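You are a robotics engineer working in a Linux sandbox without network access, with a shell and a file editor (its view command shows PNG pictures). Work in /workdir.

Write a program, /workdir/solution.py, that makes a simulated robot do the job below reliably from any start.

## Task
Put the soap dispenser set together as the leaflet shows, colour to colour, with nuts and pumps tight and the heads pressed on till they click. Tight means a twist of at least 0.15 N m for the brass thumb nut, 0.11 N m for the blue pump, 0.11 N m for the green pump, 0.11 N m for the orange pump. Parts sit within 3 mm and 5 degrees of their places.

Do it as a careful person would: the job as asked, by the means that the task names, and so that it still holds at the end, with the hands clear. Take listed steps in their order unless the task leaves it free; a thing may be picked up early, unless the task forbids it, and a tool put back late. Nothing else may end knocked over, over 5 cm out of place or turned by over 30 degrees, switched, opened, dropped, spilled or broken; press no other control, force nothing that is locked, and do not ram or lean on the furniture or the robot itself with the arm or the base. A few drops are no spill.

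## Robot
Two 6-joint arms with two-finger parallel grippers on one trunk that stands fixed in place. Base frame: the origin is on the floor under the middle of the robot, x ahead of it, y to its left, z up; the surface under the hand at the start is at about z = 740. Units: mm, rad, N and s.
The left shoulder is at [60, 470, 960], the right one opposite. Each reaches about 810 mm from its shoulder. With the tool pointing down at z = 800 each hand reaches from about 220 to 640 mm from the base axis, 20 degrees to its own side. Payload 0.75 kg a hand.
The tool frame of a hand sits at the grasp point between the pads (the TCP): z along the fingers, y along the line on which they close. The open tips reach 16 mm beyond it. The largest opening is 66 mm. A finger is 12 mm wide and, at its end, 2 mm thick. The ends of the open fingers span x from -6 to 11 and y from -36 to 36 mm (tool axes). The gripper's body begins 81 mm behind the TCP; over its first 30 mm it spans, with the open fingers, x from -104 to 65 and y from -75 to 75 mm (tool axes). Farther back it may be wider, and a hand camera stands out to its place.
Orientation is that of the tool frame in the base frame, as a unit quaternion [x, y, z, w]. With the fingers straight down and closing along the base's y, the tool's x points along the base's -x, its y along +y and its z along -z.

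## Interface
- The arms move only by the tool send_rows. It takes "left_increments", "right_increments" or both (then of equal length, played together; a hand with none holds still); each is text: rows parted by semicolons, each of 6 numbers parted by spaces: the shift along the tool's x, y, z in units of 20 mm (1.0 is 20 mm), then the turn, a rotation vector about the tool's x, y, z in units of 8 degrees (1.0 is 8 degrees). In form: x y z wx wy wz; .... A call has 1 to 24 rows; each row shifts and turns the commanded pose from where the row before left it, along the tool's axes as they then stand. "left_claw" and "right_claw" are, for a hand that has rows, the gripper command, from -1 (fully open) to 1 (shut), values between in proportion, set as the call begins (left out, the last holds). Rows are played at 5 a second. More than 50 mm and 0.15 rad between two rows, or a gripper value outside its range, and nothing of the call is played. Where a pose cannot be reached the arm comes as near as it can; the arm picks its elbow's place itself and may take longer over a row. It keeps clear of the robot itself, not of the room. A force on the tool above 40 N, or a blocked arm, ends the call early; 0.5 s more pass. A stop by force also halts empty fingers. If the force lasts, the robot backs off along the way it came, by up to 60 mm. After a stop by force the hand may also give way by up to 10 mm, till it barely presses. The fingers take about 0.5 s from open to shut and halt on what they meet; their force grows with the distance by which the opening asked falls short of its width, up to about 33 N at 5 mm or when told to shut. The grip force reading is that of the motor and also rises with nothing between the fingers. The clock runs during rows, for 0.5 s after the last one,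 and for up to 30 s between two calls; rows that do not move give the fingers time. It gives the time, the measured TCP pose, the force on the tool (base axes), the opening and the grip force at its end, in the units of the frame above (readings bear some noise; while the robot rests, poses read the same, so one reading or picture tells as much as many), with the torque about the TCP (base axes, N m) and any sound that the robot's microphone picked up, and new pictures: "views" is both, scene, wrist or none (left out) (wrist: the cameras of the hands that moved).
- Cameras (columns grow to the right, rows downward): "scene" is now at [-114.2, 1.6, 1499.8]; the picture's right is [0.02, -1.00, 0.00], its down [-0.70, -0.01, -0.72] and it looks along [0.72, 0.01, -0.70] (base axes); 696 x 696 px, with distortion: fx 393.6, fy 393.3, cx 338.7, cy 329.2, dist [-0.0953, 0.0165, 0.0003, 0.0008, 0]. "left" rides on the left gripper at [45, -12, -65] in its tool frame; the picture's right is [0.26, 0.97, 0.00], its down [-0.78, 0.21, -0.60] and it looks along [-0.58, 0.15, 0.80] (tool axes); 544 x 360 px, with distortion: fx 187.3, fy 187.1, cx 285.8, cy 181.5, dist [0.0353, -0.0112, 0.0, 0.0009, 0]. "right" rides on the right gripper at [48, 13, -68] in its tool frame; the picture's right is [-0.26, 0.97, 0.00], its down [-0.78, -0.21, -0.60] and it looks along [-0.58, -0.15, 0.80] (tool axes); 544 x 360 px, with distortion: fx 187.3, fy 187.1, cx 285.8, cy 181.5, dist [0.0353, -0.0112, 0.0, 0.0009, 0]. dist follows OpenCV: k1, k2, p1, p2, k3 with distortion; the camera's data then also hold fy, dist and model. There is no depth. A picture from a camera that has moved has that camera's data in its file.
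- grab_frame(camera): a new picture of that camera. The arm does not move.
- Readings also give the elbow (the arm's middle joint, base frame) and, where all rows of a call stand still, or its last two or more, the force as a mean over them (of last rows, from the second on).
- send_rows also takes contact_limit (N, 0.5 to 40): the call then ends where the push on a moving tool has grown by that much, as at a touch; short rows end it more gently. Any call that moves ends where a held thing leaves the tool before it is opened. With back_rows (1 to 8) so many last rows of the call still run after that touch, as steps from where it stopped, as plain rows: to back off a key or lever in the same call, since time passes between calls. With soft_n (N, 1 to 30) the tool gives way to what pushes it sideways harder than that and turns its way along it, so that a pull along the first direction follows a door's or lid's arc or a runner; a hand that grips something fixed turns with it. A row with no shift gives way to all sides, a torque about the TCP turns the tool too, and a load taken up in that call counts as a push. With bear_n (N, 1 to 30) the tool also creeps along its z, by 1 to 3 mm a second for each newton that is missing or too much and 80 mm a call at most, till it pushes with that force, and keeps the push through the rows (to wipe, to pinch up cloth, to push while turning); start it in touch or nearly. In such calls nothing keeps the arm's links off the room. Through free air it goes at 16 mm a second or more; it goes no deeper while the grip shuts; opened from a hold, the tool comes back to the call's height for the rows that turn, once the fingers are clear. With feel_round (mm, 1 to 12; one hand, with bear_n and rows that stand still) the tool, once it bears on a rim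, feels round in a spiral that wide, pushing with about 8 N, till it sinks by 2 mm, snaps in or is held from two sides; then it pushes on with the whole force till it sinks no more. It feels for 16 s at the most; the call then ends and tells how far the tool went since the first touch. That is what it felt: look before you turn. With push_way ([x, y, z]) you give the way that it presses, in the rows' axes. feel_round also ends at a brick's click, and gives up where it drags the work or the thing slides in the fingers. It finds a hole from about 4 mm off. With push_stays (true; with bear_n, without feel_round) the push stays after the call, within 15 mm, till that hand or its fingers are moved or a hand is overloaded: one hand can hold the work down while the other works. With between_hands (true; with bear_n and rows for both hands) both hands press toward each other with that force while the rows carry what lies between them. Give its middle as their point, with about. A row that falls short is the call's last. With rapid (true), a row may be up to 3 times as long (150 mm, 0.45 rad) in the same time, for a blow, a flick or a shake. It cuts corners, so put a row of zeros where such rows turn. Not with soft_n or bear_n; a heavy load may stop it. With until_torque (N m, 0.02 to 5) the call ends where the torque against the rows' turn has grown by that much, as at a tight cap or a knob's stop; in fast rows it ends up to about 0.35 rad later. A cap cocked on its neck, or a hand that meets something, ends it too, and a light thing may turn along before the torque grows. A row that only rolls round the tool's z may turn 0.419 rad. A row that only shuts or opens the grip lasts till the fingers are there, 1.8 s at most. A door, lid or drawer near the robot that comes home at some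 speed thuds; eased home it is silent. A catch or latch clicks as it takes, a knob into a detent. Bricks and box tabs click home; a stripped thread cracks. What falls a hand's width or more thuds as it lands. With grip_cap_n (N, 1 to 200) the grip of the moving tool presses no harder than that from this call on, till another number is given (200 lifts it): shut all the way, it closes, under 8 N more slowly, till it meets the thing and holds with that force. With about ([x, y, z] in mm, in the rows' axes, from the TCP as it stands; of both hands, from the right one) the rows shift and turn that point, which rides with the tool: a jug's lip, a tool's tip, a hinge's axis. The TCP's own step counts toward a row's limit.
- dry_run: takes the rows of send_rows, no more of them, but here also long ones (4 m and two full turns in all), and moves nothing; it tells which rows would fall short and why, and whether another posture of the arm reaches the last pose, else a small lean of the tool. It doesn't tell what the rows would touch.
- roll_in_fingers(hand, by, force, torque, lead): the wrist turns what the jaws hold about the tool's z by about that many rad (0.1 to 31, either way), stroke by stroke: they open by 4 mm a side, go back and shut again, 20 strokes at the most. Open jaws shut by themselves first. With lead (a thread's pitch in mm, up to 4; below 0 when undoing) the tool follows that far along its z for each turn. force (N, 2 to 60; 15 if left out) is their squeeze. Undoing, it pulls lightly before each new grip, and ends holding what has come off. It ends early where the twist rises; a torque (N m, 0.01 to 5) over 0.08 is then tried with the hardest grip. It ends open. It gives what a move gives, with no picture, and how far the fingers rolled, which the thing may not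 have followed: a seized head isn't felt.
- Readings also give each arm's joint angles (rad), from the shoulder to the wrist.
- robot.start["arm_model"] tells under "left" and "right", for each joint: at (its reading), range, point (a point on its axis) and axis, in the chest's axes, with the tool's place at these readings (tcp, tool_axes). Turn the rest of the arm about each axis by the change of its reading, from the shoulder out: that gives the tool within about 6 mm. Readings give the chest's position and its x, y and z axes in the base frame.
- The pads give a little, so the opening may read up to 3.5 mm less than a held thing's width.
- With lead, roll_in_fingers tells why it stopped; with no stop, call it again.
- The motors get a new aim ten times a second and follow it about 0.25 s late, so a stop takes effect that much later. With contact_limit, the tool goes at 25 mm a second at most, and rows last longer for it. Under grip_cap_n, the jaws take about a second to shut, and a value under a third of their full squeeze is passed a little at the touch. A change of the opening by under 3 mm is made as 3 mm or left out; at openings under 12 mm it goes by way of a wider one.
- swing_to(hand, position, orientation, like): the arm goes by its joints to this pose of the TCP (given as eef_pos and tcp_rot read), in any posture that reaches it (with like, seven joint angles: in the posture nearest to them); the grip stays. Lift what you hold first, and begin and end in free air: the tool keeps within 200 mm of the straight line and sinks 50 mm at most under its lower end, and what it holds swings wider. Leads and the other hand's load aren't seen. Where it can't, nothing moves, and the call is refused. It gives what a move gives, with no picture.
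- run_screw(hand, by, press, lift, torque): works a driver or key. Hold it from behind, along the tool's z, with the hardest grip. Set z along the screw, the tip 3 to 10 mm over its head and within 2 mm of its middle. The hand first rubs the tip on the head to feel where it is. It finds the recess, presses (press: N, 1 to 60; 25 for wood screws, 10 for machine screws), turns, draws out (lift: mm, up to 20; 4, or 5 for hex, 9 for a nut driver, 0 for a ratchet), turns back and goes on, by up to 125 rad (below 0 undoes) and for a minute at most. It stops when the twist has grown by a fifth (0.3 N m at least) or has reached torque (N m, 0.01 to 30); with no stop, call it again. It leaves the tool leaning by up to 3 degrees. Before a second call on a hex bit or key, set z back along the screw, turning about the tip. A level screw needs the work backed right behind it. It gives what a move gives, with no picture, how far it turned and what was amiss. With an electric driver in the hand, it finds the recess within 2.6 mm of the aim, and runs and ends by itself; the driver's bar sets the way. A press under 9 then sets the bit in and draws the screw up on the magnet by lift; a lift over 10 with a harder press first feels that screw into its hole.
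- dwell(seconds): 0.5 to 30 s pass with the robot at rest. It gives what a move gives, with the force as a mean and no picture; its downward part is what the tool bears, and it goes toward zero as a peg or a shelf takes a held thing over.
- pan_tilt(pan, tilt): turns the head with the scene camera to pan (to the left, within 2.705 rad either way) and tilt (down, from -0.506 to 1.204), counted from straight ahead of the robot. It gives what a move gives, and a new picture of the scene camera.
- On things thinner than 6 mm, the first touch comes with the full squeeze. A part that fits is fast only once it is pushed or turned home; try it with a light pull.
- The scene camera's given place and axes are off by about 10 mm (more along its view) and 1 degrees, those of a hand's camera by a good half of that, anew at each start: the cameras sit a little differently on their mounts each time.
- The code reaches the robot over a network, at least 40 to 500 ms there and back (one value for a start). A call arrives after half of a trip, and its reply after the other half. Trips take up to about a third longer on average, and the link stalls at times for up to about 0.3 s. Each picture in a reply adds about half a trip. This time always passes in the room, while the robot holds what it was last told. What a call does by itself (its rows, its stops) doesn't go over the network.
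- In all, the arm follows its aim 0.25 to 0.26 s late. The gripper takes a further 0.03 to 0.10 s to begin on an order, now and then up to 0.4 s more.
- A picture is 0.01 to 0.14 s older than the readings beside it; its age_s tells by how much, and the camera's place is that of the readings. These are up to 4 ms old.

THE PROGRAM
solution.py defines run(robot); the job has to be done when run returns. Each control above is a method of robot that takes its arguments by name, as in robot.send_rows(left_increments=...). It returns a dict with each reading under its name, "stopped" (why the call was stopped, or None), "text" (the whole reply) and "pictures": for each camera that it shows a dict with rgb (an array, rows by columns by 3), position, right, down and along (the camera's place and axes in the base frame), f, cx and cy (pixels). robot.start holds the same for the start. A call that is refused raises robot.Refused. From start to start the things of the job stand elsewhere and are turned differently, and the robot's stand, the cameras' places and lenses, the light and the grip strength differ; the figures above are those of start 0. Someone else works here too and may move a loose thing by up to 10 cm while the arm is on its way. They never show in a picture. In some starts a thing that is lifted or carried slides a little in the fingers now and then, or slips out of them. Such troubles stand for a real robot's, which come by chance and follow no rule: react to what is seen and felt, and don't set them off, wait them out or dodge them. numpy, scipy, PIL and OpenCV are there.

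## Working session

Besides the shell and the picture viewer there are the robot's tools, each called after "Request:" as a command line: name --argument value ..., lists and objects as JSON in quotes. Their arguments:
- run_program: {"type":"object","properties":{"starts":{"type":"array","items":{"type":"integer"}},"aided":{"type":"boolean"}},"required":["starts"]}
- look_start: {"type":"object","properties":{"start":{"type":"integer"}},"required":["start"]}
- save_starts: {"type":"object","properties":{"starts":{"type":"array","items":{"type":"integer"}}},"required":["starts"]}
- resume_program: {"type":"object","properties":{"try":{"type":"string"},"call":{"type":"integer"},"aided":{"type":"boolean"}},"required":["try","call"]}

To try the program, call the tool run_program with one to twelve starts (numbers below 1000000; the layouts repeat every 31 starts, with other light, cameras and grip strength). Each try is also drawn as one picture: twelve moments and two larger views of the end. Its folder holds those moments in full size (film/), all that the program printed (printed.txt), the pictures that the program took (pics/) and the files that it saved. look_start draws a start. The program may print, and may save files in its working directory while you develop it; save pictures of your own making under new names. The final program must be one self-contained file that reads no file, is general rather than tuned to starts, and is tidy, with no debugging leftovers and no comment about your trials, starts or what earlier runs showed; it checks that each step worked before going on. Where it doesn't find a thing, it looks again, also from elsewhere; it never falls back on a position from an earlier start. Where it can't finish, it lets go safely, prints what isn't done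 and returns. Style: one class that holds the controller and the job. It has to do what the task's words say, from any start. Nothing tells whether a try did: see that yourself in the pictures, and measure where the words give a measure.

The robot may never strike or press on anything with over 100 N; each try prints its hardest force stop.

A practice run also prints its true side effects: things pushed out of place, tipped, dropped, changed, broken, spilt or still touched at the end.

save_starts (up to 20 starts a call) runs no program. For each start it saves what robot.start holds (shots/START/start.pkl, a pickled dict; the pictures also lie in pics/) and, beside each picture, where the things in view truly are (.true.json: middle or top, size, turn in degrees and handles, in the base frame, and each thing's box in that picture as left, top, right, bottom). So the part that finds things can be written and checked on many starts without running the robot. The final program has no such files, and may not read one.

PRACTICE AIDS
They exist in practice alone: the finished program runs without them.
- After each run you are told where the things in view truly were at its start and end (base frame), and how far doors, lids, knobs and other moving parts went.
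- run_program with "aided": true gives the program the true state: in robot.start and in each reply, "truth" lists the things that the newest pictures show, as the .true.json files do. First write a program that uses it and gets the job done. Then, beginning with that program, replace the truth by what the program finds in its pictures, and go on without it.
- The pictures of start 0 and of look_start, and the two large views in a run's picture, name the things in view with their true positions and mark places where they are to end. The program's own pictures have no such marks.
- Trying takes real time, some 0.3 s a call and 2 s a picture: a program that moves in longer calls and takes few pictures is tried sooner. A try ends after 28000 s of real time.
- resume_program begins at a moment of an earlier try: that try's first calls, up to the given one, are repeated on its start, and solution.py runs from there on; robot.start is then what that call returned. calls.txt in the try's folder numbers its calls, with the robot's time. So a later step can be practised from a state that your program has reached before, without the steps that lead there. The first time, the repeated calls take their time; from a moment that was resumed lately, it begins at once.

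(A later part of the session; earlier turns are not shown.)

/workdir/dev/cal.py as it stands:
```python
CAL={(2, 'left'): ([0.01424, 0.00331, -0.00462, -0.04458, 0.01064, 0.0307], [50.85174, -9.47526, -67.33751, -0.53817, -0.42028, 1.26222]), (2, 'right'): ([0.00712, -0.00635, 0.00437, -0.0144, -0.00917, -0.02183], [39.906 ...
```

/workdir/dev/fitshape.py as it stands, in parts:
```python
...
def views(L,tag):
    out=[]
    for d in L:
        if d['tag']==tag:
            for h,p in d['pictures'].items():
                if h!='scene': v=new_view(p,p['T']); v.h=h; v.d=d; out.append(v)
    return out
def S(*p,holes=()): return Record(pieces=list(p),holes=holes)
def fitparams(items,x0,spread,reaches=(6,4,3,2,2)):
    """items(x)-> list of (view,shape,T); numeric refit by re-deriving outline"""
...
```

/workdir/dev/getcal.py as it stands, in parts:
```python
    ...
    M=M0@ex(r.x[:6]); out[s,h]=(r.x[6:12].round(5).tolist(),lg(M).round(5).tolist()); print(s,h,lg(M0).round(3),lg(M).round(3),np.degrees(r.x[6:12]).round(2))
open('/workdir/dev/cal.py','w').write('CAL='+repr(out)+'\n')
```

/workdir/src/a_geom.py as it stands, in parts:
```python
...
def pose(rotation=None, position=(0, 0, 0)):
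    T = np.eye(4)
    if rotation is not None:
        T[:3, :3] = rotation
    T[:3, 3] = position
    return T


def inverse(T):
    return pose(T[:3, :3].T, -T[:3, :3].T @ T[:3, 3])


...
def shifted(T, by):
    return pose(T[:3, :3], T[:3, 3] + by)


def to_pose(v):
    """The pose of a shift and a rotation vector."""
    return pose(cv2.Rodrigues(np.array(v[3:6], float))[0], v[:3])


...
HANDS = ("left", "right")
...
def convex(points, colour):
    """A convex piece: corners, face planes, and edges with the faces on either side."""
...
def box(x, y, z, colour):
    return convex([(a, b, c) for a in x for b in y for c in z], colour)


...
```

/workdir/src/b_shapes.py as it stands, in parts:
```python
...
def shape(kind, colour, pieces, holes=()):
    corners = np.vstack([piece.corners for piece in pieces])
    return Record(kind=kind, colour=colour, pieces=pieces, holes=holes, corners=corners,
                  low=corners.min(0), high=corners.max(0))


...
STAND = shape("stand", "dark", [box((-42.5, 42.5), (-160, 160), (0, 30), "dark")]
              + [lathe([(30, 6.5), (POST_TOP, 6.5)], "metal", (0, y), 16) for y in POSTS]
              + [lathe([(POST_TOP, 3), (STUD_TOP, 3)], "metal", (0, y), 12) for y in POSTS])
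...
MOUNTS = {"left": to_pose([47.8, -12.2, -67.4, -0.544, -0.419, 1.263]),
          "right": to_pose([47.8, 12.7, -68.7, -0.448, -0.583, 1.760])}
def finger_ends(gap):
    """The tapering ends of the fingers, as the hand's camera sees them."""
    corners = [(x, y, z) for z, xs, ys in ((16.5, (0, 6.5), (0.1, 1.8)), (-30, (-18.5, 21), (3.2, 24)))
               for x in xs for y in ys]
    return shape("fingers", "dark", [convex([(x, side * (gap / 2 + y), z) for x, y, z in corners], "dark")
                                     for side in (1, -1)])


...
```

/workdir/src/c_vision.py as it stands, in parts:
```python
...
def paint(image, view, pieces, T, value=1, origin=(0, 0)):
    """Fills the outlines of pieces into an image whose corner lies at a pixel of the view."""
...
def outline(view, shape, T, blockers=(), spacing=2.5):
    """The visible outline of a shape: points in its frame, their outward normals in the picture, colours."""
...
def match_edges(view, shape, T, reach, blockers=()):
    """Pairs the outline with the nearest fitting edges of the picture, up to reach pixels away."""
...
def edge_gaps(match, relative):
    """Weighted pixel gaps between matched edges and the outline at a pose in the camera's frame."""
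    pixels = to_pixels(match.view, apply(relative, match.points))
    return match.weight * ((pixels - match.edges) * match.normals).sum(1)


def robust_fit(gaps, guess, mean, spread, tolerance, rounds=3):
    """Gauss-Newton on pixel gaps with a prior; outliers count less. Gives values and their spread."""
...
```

```bash
cd /workdir && cat dev/lab.py dev/cal.py dev/e22.py dev/e17.py dev/e20.py dev/e21.py dev/fitshape.py dev/sh.py; ls runs/032_start2 runs/032_start2/pics | head -40; cat runs/032_start2/printed.txt
```

```text
import pickle, time
np.set_printoptions(suppress=True,linewidth=200,precision=1)
class Lab(Assembler):
    """experiment helper: fixed calibration, truth, logging"""
    def __init__(s,robot,start):
        super().__init__(robot); s.log=[]
        for h in HANDS:
            a=s.arms[h]; a.offset=np.array(CAL[start,h][0]); a.mount=to_pose(CAL[start,h][1]); a.goal=s.joints(h)
    def say(s,h,tag):
        r=s.reading; G=s.target(h); T=s.tool(h); tq=np.array(r[h+'_ft_torque'])
        extra=[l for l in r['text'].split('\n') if not l.startswith(('left_','right_','chest','head pan','time','left joints','right joints'))]
        print('%5.1f'%r['time'],h[0],tag,apply(T,PAD),'e',apply(T,PAD)-apply(G,PAD),np.degrees(Rotation.from_matrix(T[:3,:3]@G[:3,:3].T).as_rotvec()),'F',np.array(r[h+'_wrist_force']),'Tz %.2f'%tq[2],'gap',r[h+'_finger_gap'],r[h+'_finger_force'],r['stopped'] or '',*extra)
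    def go(s,h,T):
        q=postures(h,T[None])[0]; d=np.nan_to_num(np.abs(q-s.arms[h].goal).sum(1)+5*(q[:,4]<0),nan=99)
        if d.min()>98: raise RuntimeError('no ik %s'%T[:3,3])
        s.swing(h,q[d.argmin()])
    def shot(s,h,tag,show=()):
        r=s.robot.grab_frame(camera=h); p=r['pictures'][h]
        if h in HANDS: p['T']=s.tool(h)@s.arms[h].mount
        s.log.append(dict(tag=tag,pictures={h:p},truth=r.get('truth'),gap={k:s.gap(k) for k in HANDS},mount={k:s.arms[k].mount for k in HANDS},tool={k:s.tool(k) for k in HANDS}))
        for t in r.get('truth') or []:
            if any(n in t['name'] for n in show): print('      ',t['name'],t['centre'],t['yaw'],t['tilt'],{k:v for k,v in t.items() if k not in('name','centre','yaw','tilt','size','foot_top_z','box')} or '')
        return r.get('truth')
    def save(s): pickle.dump(s.log,open('log.pkl','wb'))
def at(p,az,tilt,roll=0):
    R=tool_axes(*np.radians([az,tilt,roll])); return pose(R,np.array(p,float)-R@PAD)
def azof(h,p): return np.degrees(np.arctan2(p[1]-SHOULDER[h][1],p[0]-60))
def up(T,d): return shifted(T,[0,0,d])
L,R='left','right'
def from_truth(t):
    n=t['name']; c=np.array(t['centre'],float); yaw=np.radians(t['yaw']); tilt=np.radians(t['tilt']); col=n.split()[0]
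    flat=lambda sh,z:Record(shape=sh,T=pose(rot_z(yaw+np.pi/2),[c[0],c[1],c[2]-z]))
    if n=='dispenser stand': return flat(STAND,63)
    if n=='neck bar': return flat(BAR,3)
    if n=='bar rest': return flat(REST,8)
    if n=='peg board': return flat(PEG_BOARD,12)
    if n=='pump holder': return flat(HOLDER,54)
    if 'bottle' in n: return flat(BOTTLES[col],60)
    if 'nut' in n: return flat(NUT,8.5)
    if 'head' in n:
        Rm=rot_z(yaw-np.pi/2)@rot_x(tilt); return Record(shape=HEADS[col],T=pose(Rm,c-Rm@[11.5,0,11.5]))
    if 'pump' in n:
        Rm=rot_z(yaw)@rot_y(-tilt); return Record(shape=PUMPS[col],T=pose(Rm,c+30*Rm[:,2]))
def world(truth): return {t['name']+(str(i) if 'nut' in t['name'] else ''):from_truth(t) for i,t in enumerate(truth) if from_truth(t)}
CAL={(2, 'left'): ([0.01424, 0.00331, -0.00462, -0.04458, 0.01064, 0.0307], [50.85174, -9.47526, -67.33751, -0.53817, -0.42028, 1.26222]), (2, 'right'): ([0.00712, -0.00635, 0.00437, -0.0144, -0.00917, -0.02183], [39.90605, 9.77195, -62.18018, -0.44446, -0.57816, 1.76152]), (3, 'left'): ([-0.00719, -0.00688, 0.01393, 0.02224, -0.02641, 0.0163], [46.94228, -15.52648, -72.21745, -0.55214, -0.41248, 1.26426]), (3, 'right'): ([-0.00638, -0.0087, 0.0112, 0.0182, -0.03288, -0.02069], [47.40795, 19.01844, -67.31453, -0.44794, -0.57754, 1.75972])}
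def run(robot):
    x=Assembler(robot); V=[]; t0=time.time()
    try:
        for h in HANDS: x.park(h)
        x.find_stand(); first=x.things['stand'].T; print(first[:3,3],x.things['leaflet'].T[:3,3])
        for h in HANDS: V+=x.view_stand(h); x.park(h)
        print([v.match is not None for v in V]); print('share',x.calibrate(V)); print(x.things['stand'].T[:3,3],np.degrees(heading(x.things['stand'].T)),x.things['leaflet'].T[:3,3])
        for h in HANDS:
            print(h,x.arms[h].offset*1000,to_vector(x.arms[h].mount)*[1,1,1,1000,1000,1000])
            V+=x.view_table(h,[np.array([a,-MIRROR[h]*b]) for a in (290,460,630) for b in (110,300,490)]); x.park(h)
        print(len(V),time.time()-t0)
    finally:
        for v in V: v.layers={}; v.rgb=v.rgb.astype('float16'); v.match=None
        pickle.dump((V,{k:t.T for k,t in x.things.items()},x.arms),open('log.pkl','wb'))
def where(x,h,name,zmin=700,tag='s'):
    t=x.shot(h,tag); n=[q for q in t if name==q['name'] and q['centre'][2]>zmin]; st=[(q['centre'],q['yaw'],q['tilt']) for q in t if 'stand' in q['name'] or q['name']=='green pump']
    if not n: return None
    n=n[0]; return from_truth(n).T[:3,3],n['yaw'],n['tilt'],st
def run(robot):
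    x=Lab(robot,2); N='blue pump head'; h=R
    try:
        x.slide(L,up(x.target(L),80)); x.go(L,at([330,400,1050],-10,0))
        Wd=world(x.shot('scene','w')); Wd.pop(N,None); Hd=from_truth(dict(name=N,centre=[264,-304,751.5],yaw=-155,tilt=0)).T
        par=[(a,t,r) for a in (140,160,180,200,220,-40,-20,0,20,40) for t in range(0,55,5) for r in (0,180)]; gs=np.array([grasp((0,0,17),*p) for p in par]); Gl=pose(rot_z(np.pi),[469,49,894.])
        ok=np.isfinite(postures(h,Hd@gs)).all(2).any(1)&np.isfinite(postures(h,up(Gl,30)@gs)).all(2).any(1); cl=clearance(hand_balls(40),Hd@gs,Wd.values(),floor=730); i=np.argmax(cl-99*~ok); print(par[i],cl[i]); g=gs[i]; G=Hd@g; assert cl[i]>4
        x.go(h,up(G,170)); x.set_gap(h,40); x.slide(h,up(G,35)); x.shot(h,'h0'); x.slide(h,G,8); x.settle(h); x.say(h,'at'); x.set_gap(h,0,3,grip_cap_n=200); x.say(h,'shut'); print(where(x,h,N,tag='h1'))
        x.slide(h,up(G,200)); print(where(x,h,N,tag='h1'))
        B=np.array([469,49,894.]); W=pose(rot_z(np.pi),B+[0,0,5])@g
        x.go(h,up(W,30)); x.slide(h,W,8); x.settle(h,1); x.say(h,'over'); c=where(x,h,N,tag='h2'); print(c)
        W=shifted(W,np.r_[(B-c[0]+apply(x.tool(h),PAD)-apply(W,PAD))[:2],0])
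        x.slide(h,W,4); x.settle(h,.7); print(where(x,h,N,tag='h2'))
        for k in range(1,7):
            x.slide(h,up(W,-3*k),1.5); x.say(h,'down'); print(where(x,h,N,tag='h3'))
            if apply(x.tool(h),PAD)[2]>apply(x.target(h),PAD)[2]+4: break
    finally: x.save()
def where(x,h,name,zmin=700,tag='s'):
    t=x.shot(h,tag); n=[q for q in t if name==q['name'] and q['centre'][2]>zmin]; st=[(q['centre'],q['yaw'],q['tilt']) for q in t if 'stand' in q['name'] or q['name']=='green pump']
    if not n: return None
    n=n[0]; return from_truth(n).T[:3,3],n['yaw'],n['tilt'],st
def run(robot):
    x=Lab(robot,2); N='blue pump head'; h=R
    try:
        W=x.tool(h); x.go(h,up(W,20)); W=shifted(W,np.array([469.2,49.3,917])-apply(W,PAD))
        x.slide(h,W,4); x.settle(h,1); W=up(W,-16); x.slide(h,W,1.5,push=[0,0,-1,0,0,0]); x.say(h,'down'); print('        ',where(x,h,N,tag='h3'))
        for F in (4,8,12,16,20,25,30):
            x.play(h,[x.arms[h].goal]*4,push=[0,0,-F,0,0,0]); x.say(h,'F%d'%F); print([k for k in x.reading if not k.startswith(('left','right'))]) if F==4 else 0; print('        ',where(x,h,N,tag='h3'))
        x.play(h,[x.arms[h].goal]*8,push=np.zeros(6)); x.say(h,'rel'); print('        ',where(x,h,N,tag='h3'))
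        x.play(h,[x.arms[h].goal]*4,push=[0,0,3,0,0,0]); x.say(h,'pull'); print('        ',where(x,h,N,tag='h3'))
        x.play(h,[x.arms[h].goal]*4,push=np.zeros(6)); c=apply(x.tool(h),PAD); T=x.tool(h)
        for a in (-5,-13,-25,-13):
            x.slide(h,turned_about(T,c,np.radians(a)),3); x.say(h,'turn%d'%a); print('        ',where(x,h,N,tag='h3'))
        x.set_gap(h,40); print('        ',where(x,h,N,tag='h4')); x.slide(h,up(x.target(h),40)); print('        ',where(x,h,N,tag='h4'))
    finally: x.save()
def run(robot):
    x=Lab(robot,2); h=L; rec=[]
    try:
        x.set_gap(h,0); print(robot.start.keys())
        for az,t,roll in ((-20,0,0),(-20,30,0),(30,30,0),(-70,30,0),(-20,45,0)):
            A=at([545,280,760],az,t,roll); x.go(h,up(A,190)); x.slide(h,A); x.settle(h,1.5); x.slide(h,up(A,-18),2,push=[0,0,-2,0,0,0])
            x.arms[h].goal=x.joints(h); x.arms[h].drag*=0
            for F in ((0,0,-4),(0,0,-10),(0,0,-16),(0,0,-22),(3,0,-16),(-3,0,-16),(0,3,-16),(0,-3,-16),(0,0,-8)):
                x.play(h,[x.arms[h].goal]*4,push=[*F,0,0,0]); x.say(h,str(F)); rec.append((x.arms[h].aim.copy(),x.read_joints(h),x.joints(h),np.array(x.reading[h+'_wrist_force'])))
            x.play(h,[x.arms[h].goal]*4,push=np.zeros(6)); x.slide(h,up(A,190))
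    finally: pickle.dump(rec,open('log.pkl','wb'))
import pickle,sys
exec(open('/workdir/src/a_geom.py').read()); exec(open('/workdir/src/c_vision.py').read())
np.set_printoptions(suppress=True,linewidth=170,precision=2)
def load(run): return pickle.load(open('/workdir/runs/'+run+'/log.pkl','rb'))
def views(L,tag):
    out=[]
    for d in L:
        if d['tag']==tag:
            for h,p in d['pictures'].items():
                if h!='scene': v=new_view(p,p['T']); v.h=h; v.d=d; out.append(v)
    return out
def S(*p,holes=()): return Record(pieces=list(p),holes=holes)
def fitparams(items,x0,spread,reaches=(6,4,3,2,2)):
    """items(x)-> list of (view,shape,T); numeric refit by re-deriving outline"""
    x=np.array(x0,float); spread=np.array(spread,float)
    for reach in reaches:
        ms=[match_edges(v,s,T,reach) for v,s,T in items(x)]
        def gaps(x):
            out=[]
            for m,(v,s,T) in zip(ms,items(x)):
                g=np.zeros(len(m.points))
                for k,pc in enumerate(s.pieces):
                    if not hasattr(m,'own'): m.own=np.argmin([np.abs((m.points@p.planes[:,:3].T+p.planes[:,3]).max(-1)) for p in s.pieces],0); 
                    sel=m.own==k
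                    if not sel.any(): continue
                    # support function of the piece along the normal of the plane through eye and the edge tangent
                    tg=m.normals[sel]@[[0,1],[-1,0]]
                    un=lambda e:np.c_[cv2.undistortPoints(e[:,None],v.K,v.lens)[:,0],np.ones(len(e))]
                    n=unit(np.cross(un(m.edges[sel]),un(m.edges[sel]+tg))); n*=np.sign((n*un(m.edges[sel]+m.normals[sel])).sum(1))[:,None]
                    c=apply(inverse(v.T)@T,pc.corners); g[sel]=(n@c.T).max(1)/np.linalg.norm(apply(inverse(v.T)@T,m.points[sel]),axis=1)*v.K[0,0]
                out.append(g*m.weight)
            return np.concatenate(out)
        x,sd=robust_fit(gaps,x,np.array(x0,float),spread,.35*reach+.2)
    print('med',np.median(np.abs(gaps(x))).round(2)); return x,sd
def draw(v,s,T,scale=3,pad=15,size=None):
    P,px,n,c=outline(v,s,T,spacing=2); im=(255*(v.rgb[...,::-1].clip(0,255)/255)**.8).astype('uint8')
    if not len(px): return np.zeros((10,10,3),'uint8')
    a=np.maximum(px.min(0)-pad,0).astype(int); b=(px.max(0)+pad).astype(int); im=im[a[1]:b[1],a[0]:b[0]]
    if size: scale=size/max(im.shape[:2])
    im=cv2.resize(im,None,fx=scale,fy=scale,interpolation=cv2.INTER_CUBIC)
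    for p in ((px-a+.5)*scale-.5).round().astype(int): cv2.circle(im,tuple(map(int,p)),0,(255,0,255),-1)
    return im
def grid(ims,n,out='/workdir/v/m.png'):
    ims=list(ims); h=max(i.shape[0] for i in ims); w=max(i.shape[1] for i in ims)
    ims=[np.pad(i,((0,h-i.shape[0]),(0,w-i.shape[1]),(0,0))) for i in ims]; ims+=[ims[0]*0]*(-len(ims)%n)
    cv2.imwrite(out,np.vstack([np.hstack(ims[i:i+n]) for i in range(0,len(ims),n)]))
def hide_fingers(v,gap=None):
    g=(v.d['gap'][v.h] if gap is None else gap)/2
    ps=[]
    for s in (1,-1):
        ps.append(convex([(x,s*(g+y),z) for z,xs,ys in ((17.5,(-1.5,9),(-.5,3)),(-30,(-20,23),(2,25)),(-58,(-30,25),(3,32))) for x in xs for y in ys],None))
        ps.append(box((10,36),(s*(g+1),s*(g+28)),(-60,-34),None))
    T=v.T; v.T=v.d['mount'][v.h]; paint(v.hidden,v,ps,np.eye(4)); v.T=T
    v.hidden=cv2.dilate(v.hidden,np.ones((5,5),'uint8')); return v
import sys,pickle,cv2,numpy as np
# sh.py run tag[:idx,idx] ... -> v/m.png (raw pictures, 2 per row)
L=pickle.load(open('/workdir/runs/'+sys.argv[1]+'/log.pkl','rb')); ims=[]
for a in sys.argv[2:]:
    tag,_,idx=a.partition(':'); P=[p['rgb'] for d in L if d['tag']==tag for p in d['pictures'].values()]
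    for i in ([int(k) for k in idx.split(',')] if idx else range(len(P))):
        im=(255*(P[i][...,::-1]/255.)**.75).astype('uint8'); im=cv2.resize(im,(544*5//4,360*5//4),interpolation=cv2.INTER_CUBIC); cv2.putText(im,f'{tag}{i}',(5,14),0,.5,(0,0,255)); ims.append(im)
ims+=[ims[0]*0]*(len(ims)%2)
cv2.imwrite('/workdir/v/m.png',np.vstack([np.hstack(ims[i:i+2]) for i in range(0,len(ims),2)]))
runs/032_start2:
calls.txt
film
film.png
log.pkl
pics
printed.txt
solution.py

runs/032_start2/pics:
000_left.json
000_left.png
000_right.json
000_right.png
000_scene.json
000_scene.png
004_scene.json
004_scene.png
006_left.json
006_left.png
010_left.json
010_left.png
015_left.json
015_left.png
021_left.json
021_left.png
024_left.json
024_left.png
027_left.json
027_left.png
031_left.json
031_left.png
039_left.json
039_left.png
044_right.json
044_right.png
047_right.json
047_right.png
051_right.json
051_right.png
[483.2  53.  740.1] [701.   64.3 740.6]
[True, True, True, True, True, True, True, True, True, True, True, True, True, True, True, True]
share 0.594177788723516
[470.1  51.1 740.1] -0.005021778463816243 [688.   59.7 740.6]
left [ 13.2  -7.8   8.  -48.7   0.9  29.1] [  50.7  -12.2  -62.  -547.4 -408.5 1263.4]
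right [  6.6   4.5  -6.7 -15.7  -7.3 -18.8] [  41.2   10.   -63.5 -445.7 -581.6 1758.2]
34 97.91012215614319
```

View /workdir/start0/pics/000_scene.png

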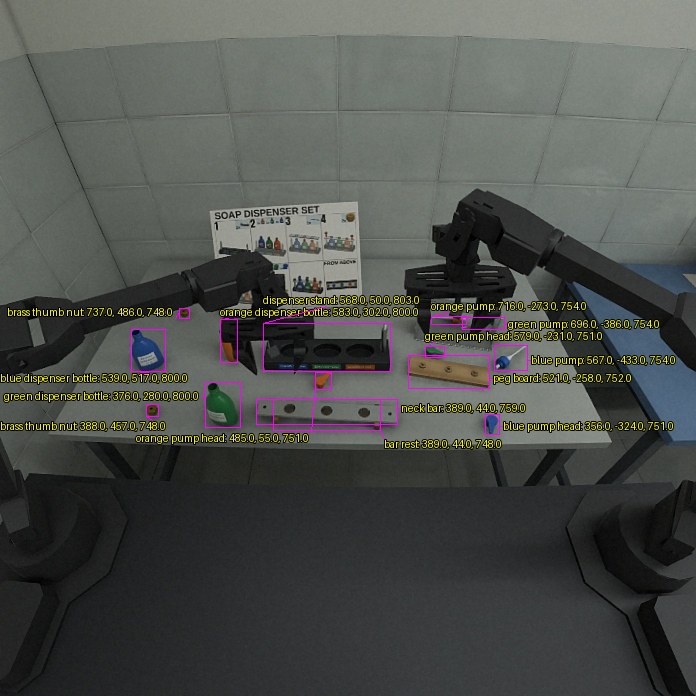

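```bash
cd /workdir && cat > dev/off.py <<'EOF'
import pickle,sys,glob,time,json
for f in sorted(glob.glob('/workdir/src/[a-y]_*.py')): pass
exec(''.join(open(f).read() for f in sorted(glob.glob('/workdir/src/[a-y]_*.py')))+open('/workdir/dev/cal.py').read()+open('/workdir/dev/lab.py').read())
np.set_printoptions(suppress=True,linewidth=190,precision=2)
def load(run): return pickle.load(open(glob.glob('/workdir/runs/'+run+'*/log.pkl')[0],'rb'))
def thaw(V):
    for v in V: v.rgb=v.rgb.astype('float32'); v.layers={}
    return V
def truth(start): return json.load(open(glob.glob('/workdir/shots/%d/pics/*scene.true.json'%start)[0]))['things']
def image(v): return (255*(v.rgb[...,::-1].clip(0,255)/255)**.8).astype('uint8')
def overlay(v,items,scale=1.25,tag=''):
    im=cv2.resize(image(v),None,fx=scale,fy=scale,interpolation=cv2.INTER_CUBIC)
    for s,T in items:
        try: P,px,n,c=outline(v,s,T,spacing=3)
        except ValueError: continue
        for p in ((px+.5)*scale-.5).round().astype(int): cv2.circle(im,tuple(map(int,p)),0,(255,0,255),-1)
    cv2.putText(im,tag,(5,14),0,.5,(0,0,255)); return im
def draw(v,s,T,scale=3,pad=15,size=None,tag=''):
    P,px,n,c=outline(v,s,T,spacing=2); im=image(v)
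    if not len(px): return np.zeros((10,10,3),'uint8')
    a=np.maximum(px.min(0)-pad,0).astype(int); b=(px.max(0)+pad).astype(int); im=im[a[1]:b[1],a[0]:b[0]]
    if size: scale=size/max(im.shape[:2])
    im=cv2.resize(im,None,fx=scale,fy=scale,interpolation=cv2.INTER_CUBIC)
    for p in ((px-a+.5)*scale-.5).round().astype(int): cv2.circle(im,tuple(map(int,p)),0,(255,0,255),-1)
    cv2.putText(im,tag,(3,12),0,.4,(0,0,255)); return im
def grid(ims,n,out='/workdir/v/m.png'):
    ims=list(ims); h=max(i.shape[0] for i in ims); w=max(i.shape[1] for i in ims)
    ims=[np.pad(i,((0,h-i.shape[0]),(0,w-i.shape[1]),(0,0))) for i in ims]; ims+=[ims[0]*0]*(-len(ims)%n)
    cv2.imwrite(out,np.vstack([np.hstack(ims[i:i+n]) for i in range(0,len(ims),n)]))
EOF
cat > dev/t5.py <<'EOF'
exec(open('/workdir/dev/off.py').read())
V,Th,arms=load('032_start2'); thaw(V)
ims=[]
for v in V[:8:2]+V[8:16:4]:
    h=v.hidden; v.hidden=h*0
    ims.append(overlay(v,[(STAND,Th['stand']),(finger_ends(66),v.T@inverse(arms[v.hand].mount))],1.4))
grid(ims,2)
EOF
python3 dev/t5.py
```

```text
(no output)
```

View /workdir/v/m.png

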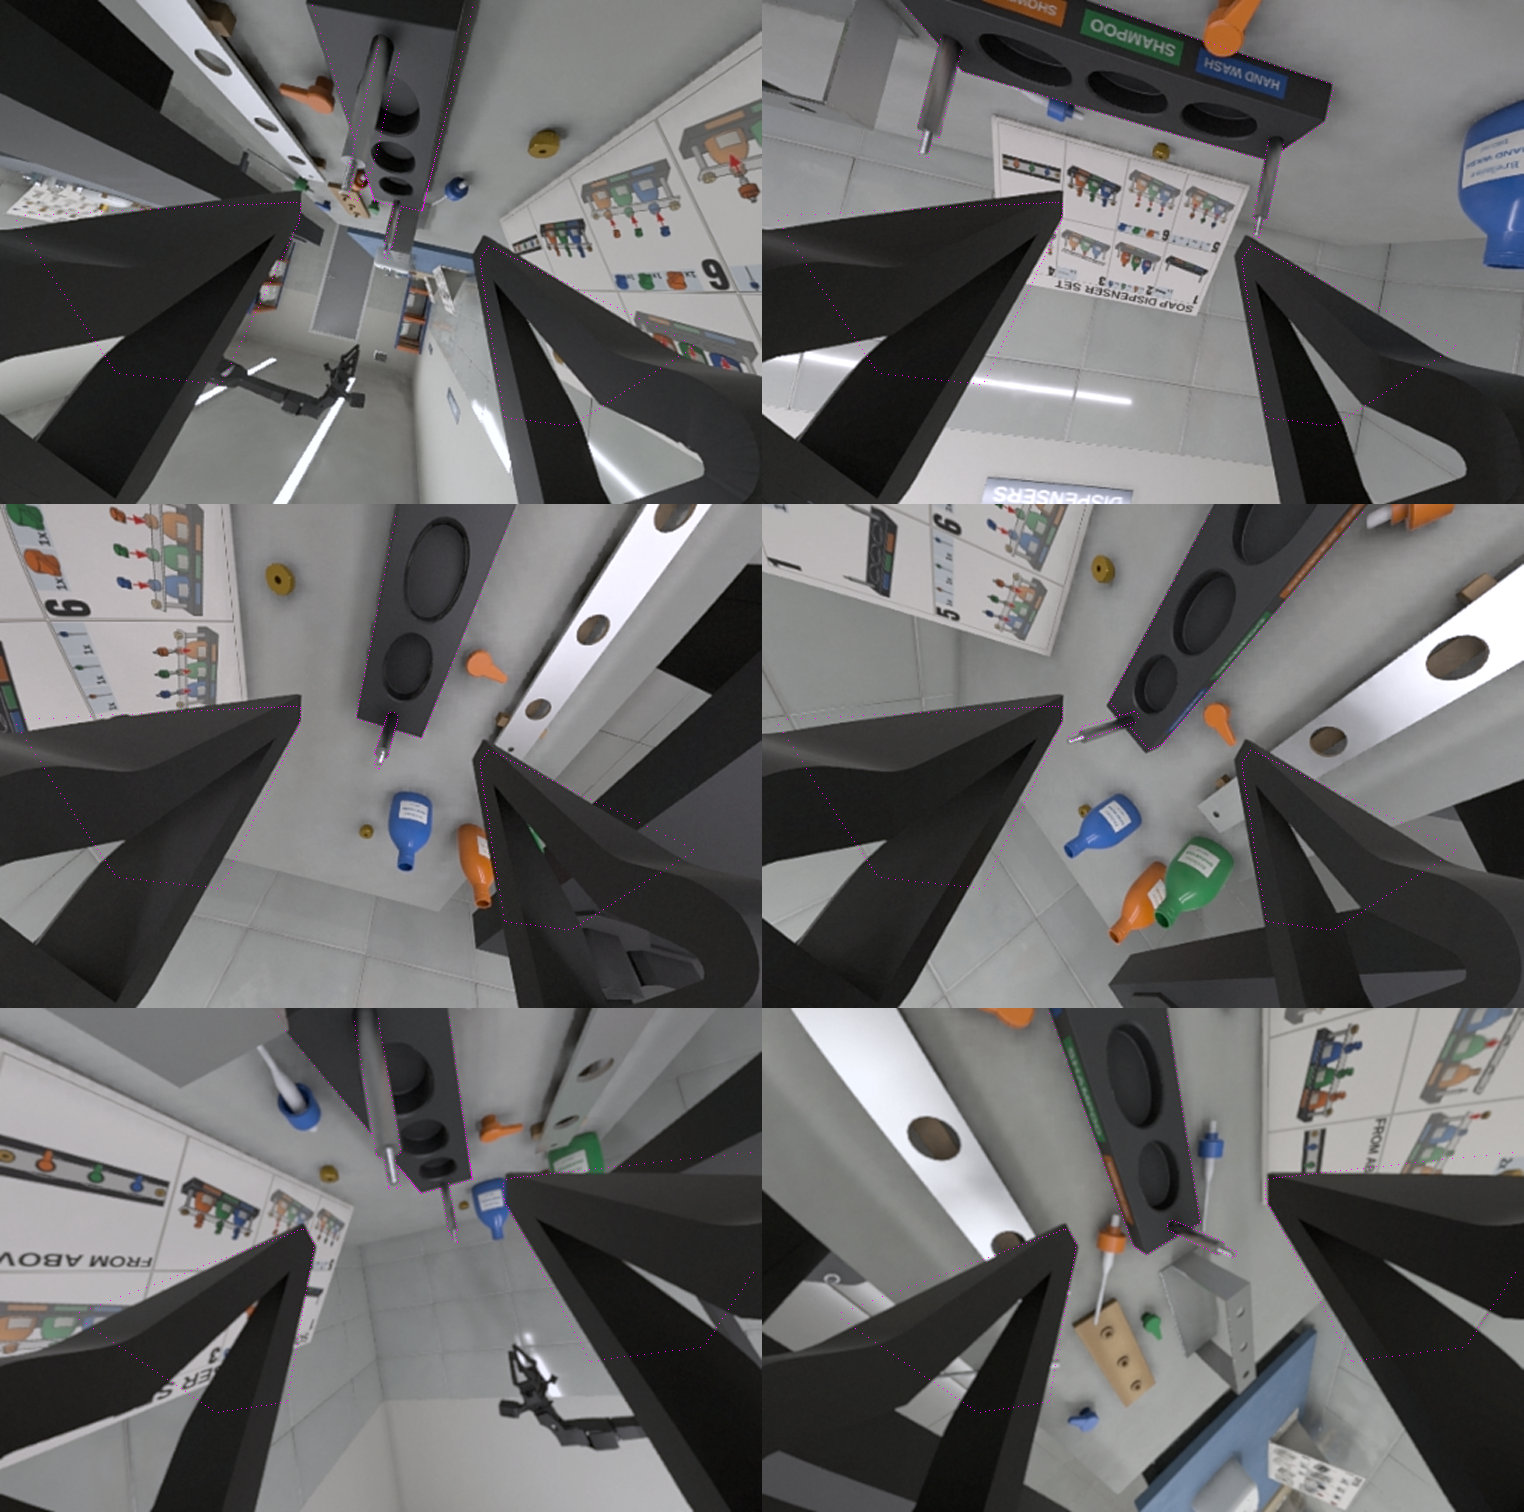

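```bash
cd /workdir && cat dev/f1.py; cat > dev/t6.py <<'EOF'
exec(open('/workdir/dev/off.py').read())
import copy
ims=[]
for st in (2,3):
    V,Th,arms=load('032_start%d'%st); thaw(V)
    for h in HANDS:
        vs=[v for v in V if v.hand==h][:8]
        v=copy.copy(vs[0]); v.rgb=np.sort([x.rgb for x in vs],0)[5]; v.hidden=v.hidden*0; v.layers={}
        M0=to_pose(CAL[st,h][1]); 
        for lim in (-25,-5):
          for rot in (M0,MOUNTS[h]):
            x=np.zeros(3); base=pose(rot[:3,:3],MOUNTS[h][:3,3])
            for reach in (22,12,6,3,2):
                v.T=shifted(base,x); m=match_edges(v,finger_ends(66),np.eye(4),reach); m.weight*=m.points[:,2]>lim
                x,sd=robust_fit(lambda x:edge_gaps(m,inverse(shifted(base,x))),x,np.zeros(3),np.array([5.,5,5]),.35*reach+.3)
            print(st,h,lim,v.T[:3,3]-M0[:3,3],sd,np.median(np.abs(m.offset[m.weight>0])), ' survey cal:',arms[h].mount[:3,3]-M0[:3,3])
            if lim==-25 and rot is M0: ims.append(overlay(v,[(finger_ends(66),np.eye(4))],1.4))
grid(ims,2)
EOF
python3 dev/t6.py
```

```text
from fitshape import *
V=[(s,v) for s in (2,3) for v in views(load(f'007_start{s}'),'gap') if v.d['gap'][v.h]>30]
def finger(p,gap):
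    zt,xa,xb,yi,yo,xc,xd,yi2,yo2,xd2=p
    pts=[(xa,yi,zt),(xb,yi,zt),(xa,yo,zt),(xb,yo,zt),(xc,yi2,-30),(xd,yi2,-30),(xc,yo2,-30),(xd2,yo2,-30)]
    return [convex([(x,s*(gap/2+y),z) for x,y,z in pts],'dark') for s in (1,-1)]
keys=sorted({(s,v.h) for s,v in V})
for s,v in V:
    v.T=v.d['mount'][v.h]
    g=v.d['gap'][v.h]/2
    paint(v.hidden,v,[box((10,38),(k*(g+1),k*(g+28)),(-60,-36),None) for k in (1,-1)]+[box((-30,30),(k*(g),k*(g+28)),(-60,-29),None) for k in (1,-1)],np.eye(4))
def items(x): return [(v,S(*finger(x[:10],v.d['gap'][v.h])),pose(None,-x[10+3*keys.index((s,v.h)):][:3])) for s,v in V]
x,sd=fitparams(items,[16.5,-.5,9,0.2,2.2,-17,21,3,22,21]+[0]*12,[1,2,2,1,1,2,2,2,2,2]+[.5]*12,(6,5,4,3,2,2))
print(x[:10],sd[:10]); print(keys,x[10:].reshape(-1,3))
grid([draw(*it,size=520) for it in items(x)[::3]][:4],2)
2 left -25 [ 0.29 -0.12  0.95] [0.11 0.07 0.23] 0.91585949507697  survey cal: [-0.17 -2.68  5.35]
2 left -25 [ 0.4  -0.55  1.15] [0.11 0.07 0.23] 0.8626026532253812  survey cal: [-0.17 -2.68  5.35]
2 left -5 [ 0.35 -0.19 -0.28] [0.12 0.07 0.26] 0.6558502815193668  survey cal: [-0.17 -2.68  5.35]
2 left -5 [ 0.49 -0.58 -0.23] [0.12 0.07 0.27] 0.7345006026434353  survey cal: [-0.17 -2.68  5.35]
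2 right -25 [ 0.85 -0.19 -0.35] [0.09 0.06 0.2 ] 0.9513874948254226  survey cal: [ 1.32  0.25 -1.35]
2 right -25 [ 1.19 -0.08 -0.2 ] [0.09 0.06 0.19] 0.9323563298692583  survey cal: [ 1.32  0.25 -1.35]
2 right -5 [ 0.76 -0.06 -1.77] [0.09 0.07 0.23] 0.7209972285101648  survey cal: [ 1.32  0.25 -1.35]
2 right -5 [ 1.06  0.04 -1.55] [0.09 0.07 0.22] 0.7710592908469104  survey cal: [ 1.32  0.25 -1.35]
3 left -25 [0.15 0.1  2.58] [0.11 0.07 0.27] 0.9330297064415719  survey cal: [ 0.11 -0.33 -0.41]
3 left -25 [0.21 0.9  2.32] [0.11 0.06 0.28] 0.8307591287624636  survey cal: [ 0.11 -0.33 -0.41]
3 left -5 [ 0.08 -0.01  0.69] [0.11 0.07 0.25] 0.42877381551403826  survey cal: [ 0.11 -0.33 -0.41]
3 left -5 [0.2  0.87 0.42] [0.11 0.07 0.25] 0.43291941625279484  survey cal: [ 0.11 -0.33 -0.41]
3 right -25 [ 0.49 -0.22  0.22] [0.11 0.07 0.24] 0.8916153281030161  survey cal: [ 0.99 -0.36 -0.76]
3 right -25 [0.63 0.12 0.51] [0.11 0.07 0.24] 0.9358322616270716  survey cal: [ 0.99 -0.36 -0.76]
3 right -5 [ 0.55 -0.04 -1.35] [0.11 0.07 0.26] 0.5741545591604575  survey cal: [ 0.99 -0.36 -0.76]
3 right -5 [ 0.7   0.32 -1.06] [0.11 0.07 0.26] 0.5710658009389298  survey cal: [ 0.99 -0.36 -0.76]
```

View /workdir/v/m.png

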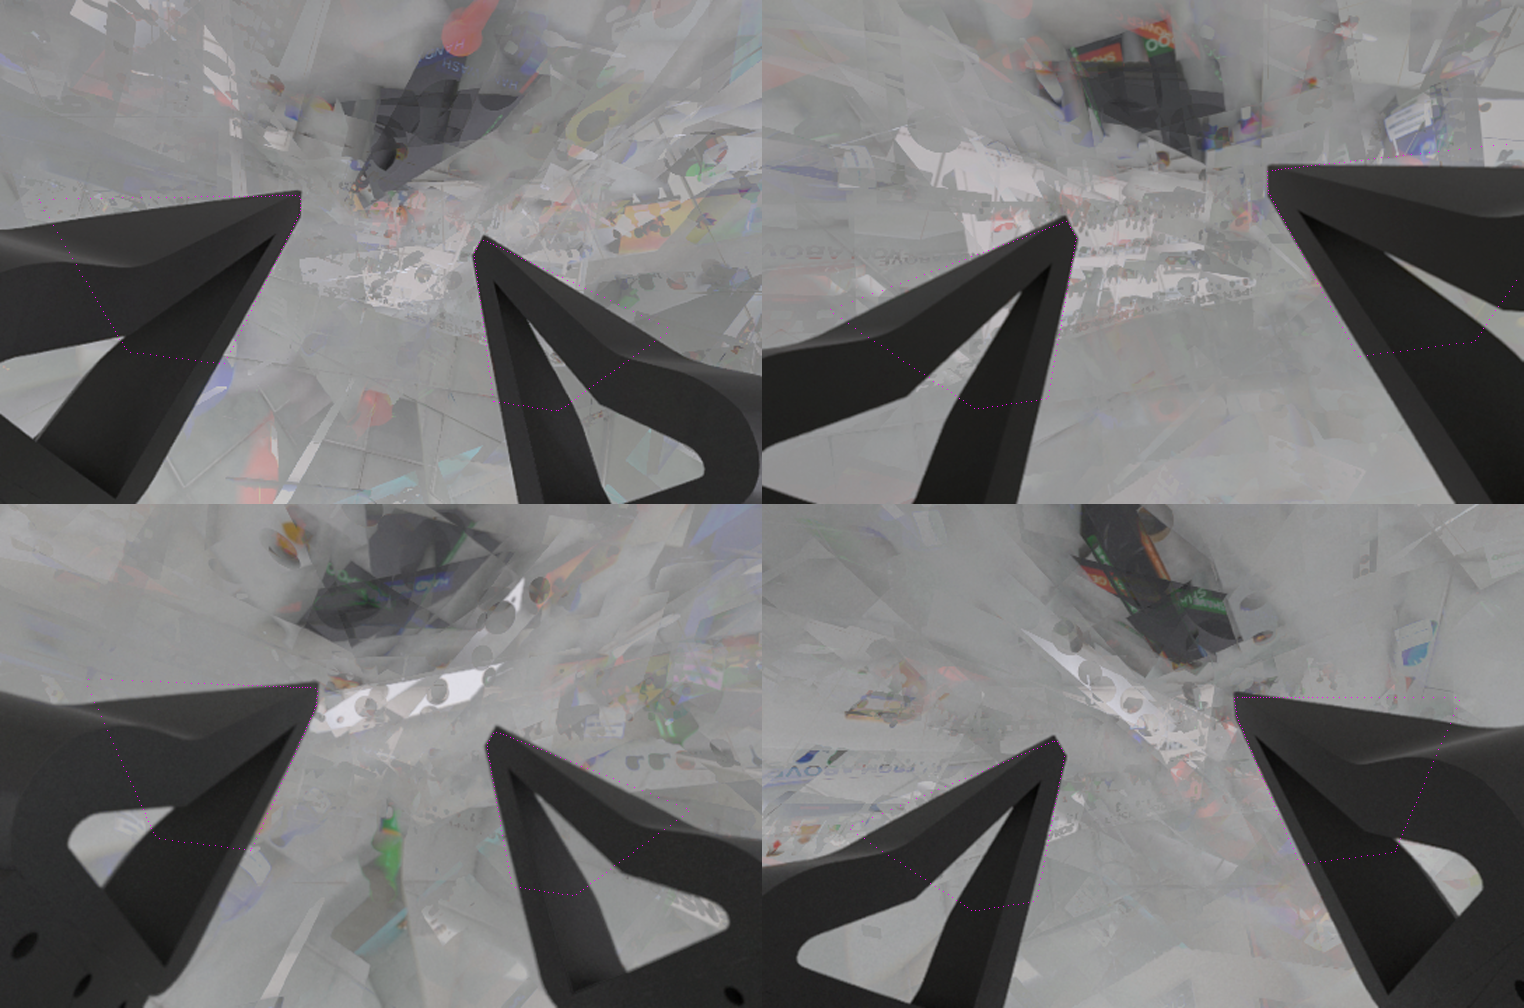

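```bash
cd /workdir && cat > dev/t7.py <<'EOF'
exec(open('/workdir/dev/off.py').read())
src=open('/workdir/dev/fitshape.py').read(); exec(src[src.index('def views'):src.index('def draw')])
import copy
VV=[]
for st in (2,3):
    V,Th,arms=load('032_start%d'%st); thaw(V)
    for h in HANDS:
        vs=[v for v in V if v.hand==h]
        v=copy.copy(vs[0]); v.rgb=np.sort([x.rgb for x in vs],0)[12]; v.hidden=v.hidden*0; v.layers={}; v.T=to_pose(CAL[st,h][1]); v.g=66.1; v.h=h; VV.append((st,v))
for s in (2,3):
    for v in views(load(f'007_start{s}'),'gap'):
        v.g=v.d['gap'][v.h]; v.T=to_pose(CAL[s,v.h][1])
        if v.g>15: VV.append((s,v))
print([(s,v.h[0],v.g) for s,v in VV])
ZB=-15
def finger(p,gap):
    zt,xa,xb,yi,yo,xc,xd,yi2,yo2,xd2,xb2=p
    pts=[(xa,yi,zt),(xb,yi,zt),(xa,yo,zt),(xb2,yo,zt),(xc,yi2,ZB),(xd,yi2,ZB),(xc,yo2,ZB),(xd2,yo2,ZB)]
    return [convex([(x,s*(gap/2+y),z) for x,y,z in pts],'dark') for s in (1,-1)]
keys=sorted({(s,v.h) for s,v in VV})
for s,v in VV:
    g=v.g/2
    paint(v.hidden,v,[box((-16,18),(k*(g),k*(g+22)),(-30,ZB+1),None) for k in (1,-1)],np.eye(4))
def items(x): return [(v,S(*finger(x[:11],v.g)),pose(None,-x[11+3*keys.index((s,v.h)):][:3])) for s,v in VV]
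x,sd=fitparams(items,[16.5,0,6.5,0.1,1.8,-12.5,16,2.2,16.8,15,6.5]+[0]*12,[1,2,2,1,1,2,2,2,2,2,1]+[.3]*12,(6,5,4,3,2,2))
print(x[:11],sd[:11]); print(keys,x[11:].reshape(-1,3))
grid([draw(*it,size=700) for it in items(x)[:4]+items(x)[5:9:3]],2)
EOF
python3 dev/t7.py
```

```text
[(2, 'l', 66.1), (2, 'r', 66.1), (3, 'l', 66.1), (3, 'r', 66.1), (2, 'l', 66.0), (2, 'l', 52.0), (2, 'l', 38.0), (2, 'l', 24.0), (2, 'r', 66.0), (2, 'r', 52.0), (2, 'r', 38.0), (2, 'r', 24.0), (3, 'l', 66.0), (3, 'l', 52.0), (3, 'l', 38.0), (3, 'l', 24.0), (3, 'r', 66.0), (3, 'r', 52.0), (3, 'r', 38.0), (3, 'r', 24.0)]
med 0.29
[ 16.4    0.68   5.41   0.04   1.6  -12.9   16.     1.29  15.97  16.96   5.97] [0.28 0.24 0.82 0.07 0.97 1.88 2.   0.16 0.4  0.18 0.77]
[(2, 'left'), (2, 'right'), (3, 'left'), (3, 'right')] [[ 0.05 -0.16  0.27]
 [ 0.29 -0.31 -0.53]
 [-0.26  0.07  0.6 ]
 [ 0.04 -0.17 -0.34]]
```

View /workdir/v/m.png

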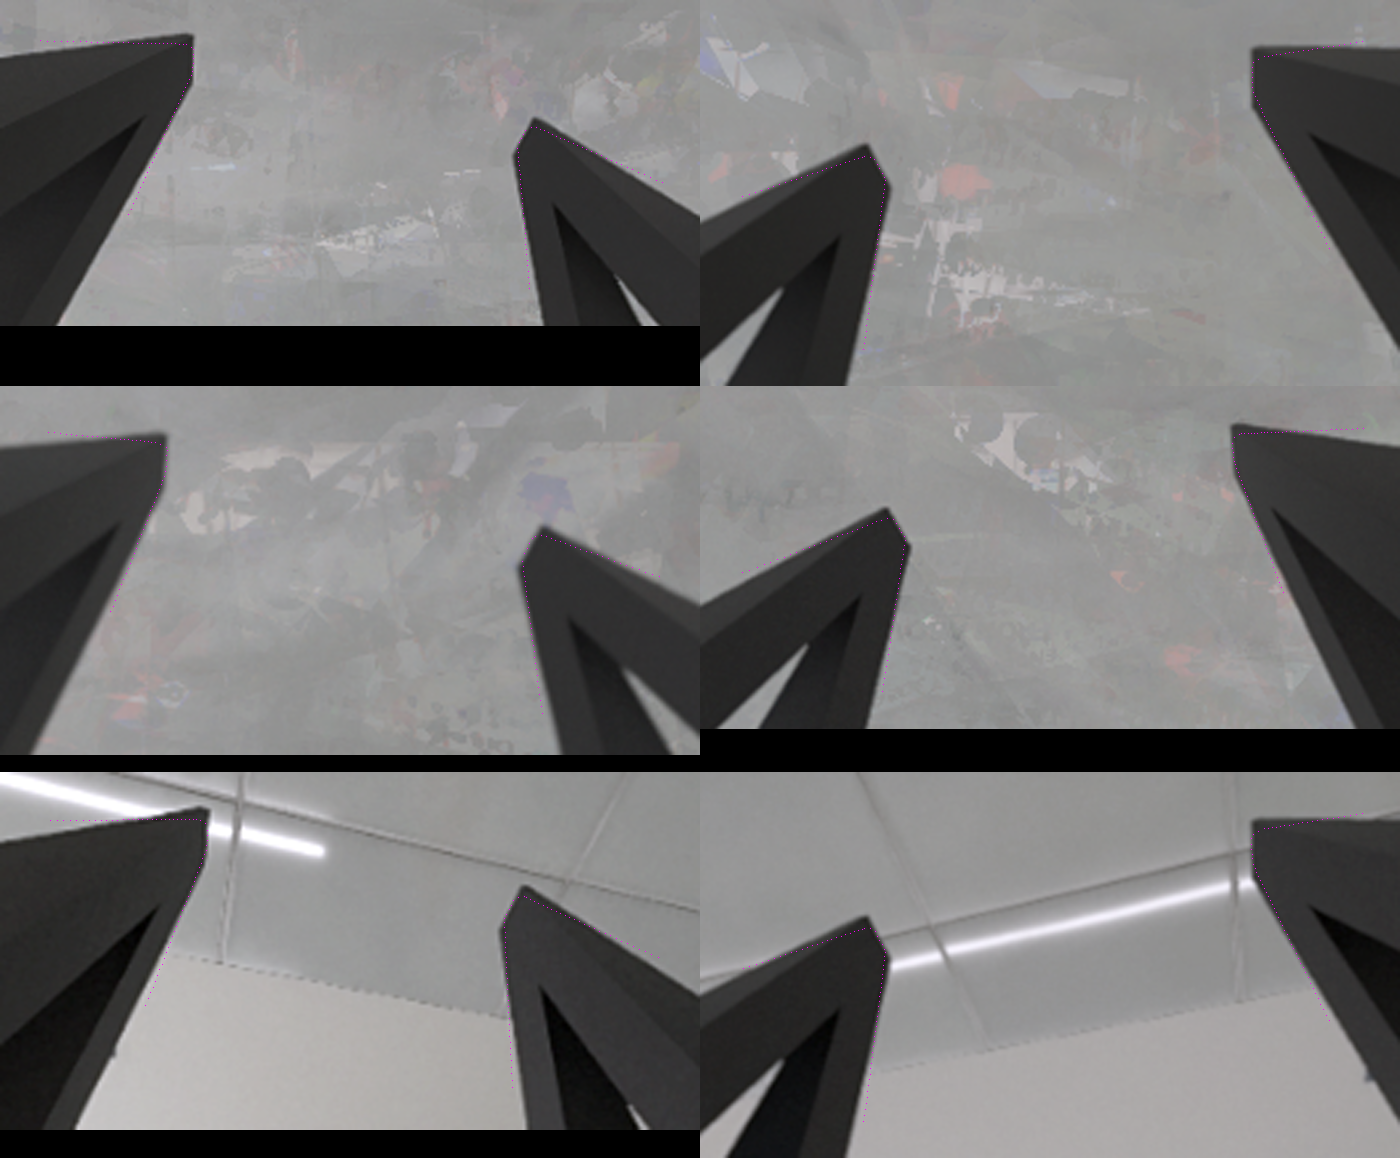

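```bash
cd /workdir && sed -i 's/\[16.5,0,6.5,0.1,1.8,-12.5,16,2.2,16.8,15,6.5\]+\[0\]\*12,\[1,2,2,1,1,2,2,2,2,2,1\]/[16.4,0.5,7.3,0.1,1.8,-12,14.5,2.0,13,14.5,7.3]+[0]*12,[1,2,2,1,1,2,2,2,4,2,1]/; s/(6,5,4,3,2,2))/(9,7,6,5,4,3,2,2))/' dev/t7.py && python3 dev/t7.py
```

```text
[(2, 'l', 66.1), (2, 'r', 66.1), (3, 'l', 66.1), (3, 'r', 66.1), (2, 'l', 66.0), (2, 'l', 52.0), (2, 'l', 38.0), (2, 'l', 24.0), (2, 'r', 66.0), (2, 'r', 52.0), (2, 'r', 38.0), (2, 'r', 24.0), (3, 'l', 66.0), (3, 'l', 52.0), (3, 'l', 38.0), (3, 'l', 24.0), (3, 'r', 66.0), (3, 'r', 52.0), (3, 'r', 38.0), (3, 'r', 24.0)]
med 0.22
[ 16.88   1.17   6.84   0.22   1.8  -15.15  14.36   1.16  13.82  15.44   7.3 ] [0.27 0.22 0.24 0.07 1.   0.29 1.91 0.07 0.18 0.16 1.  ]
[(2, 'left'), (2, 'right'), (3, 'left'), (3, 'right')] [[-0.04 -0.15  0.24]
 [ 0.24 -0.24 -0.52]
 [-0.11  0.05  0.66]
 [ 0.05 -0.13 -0.47]]
```

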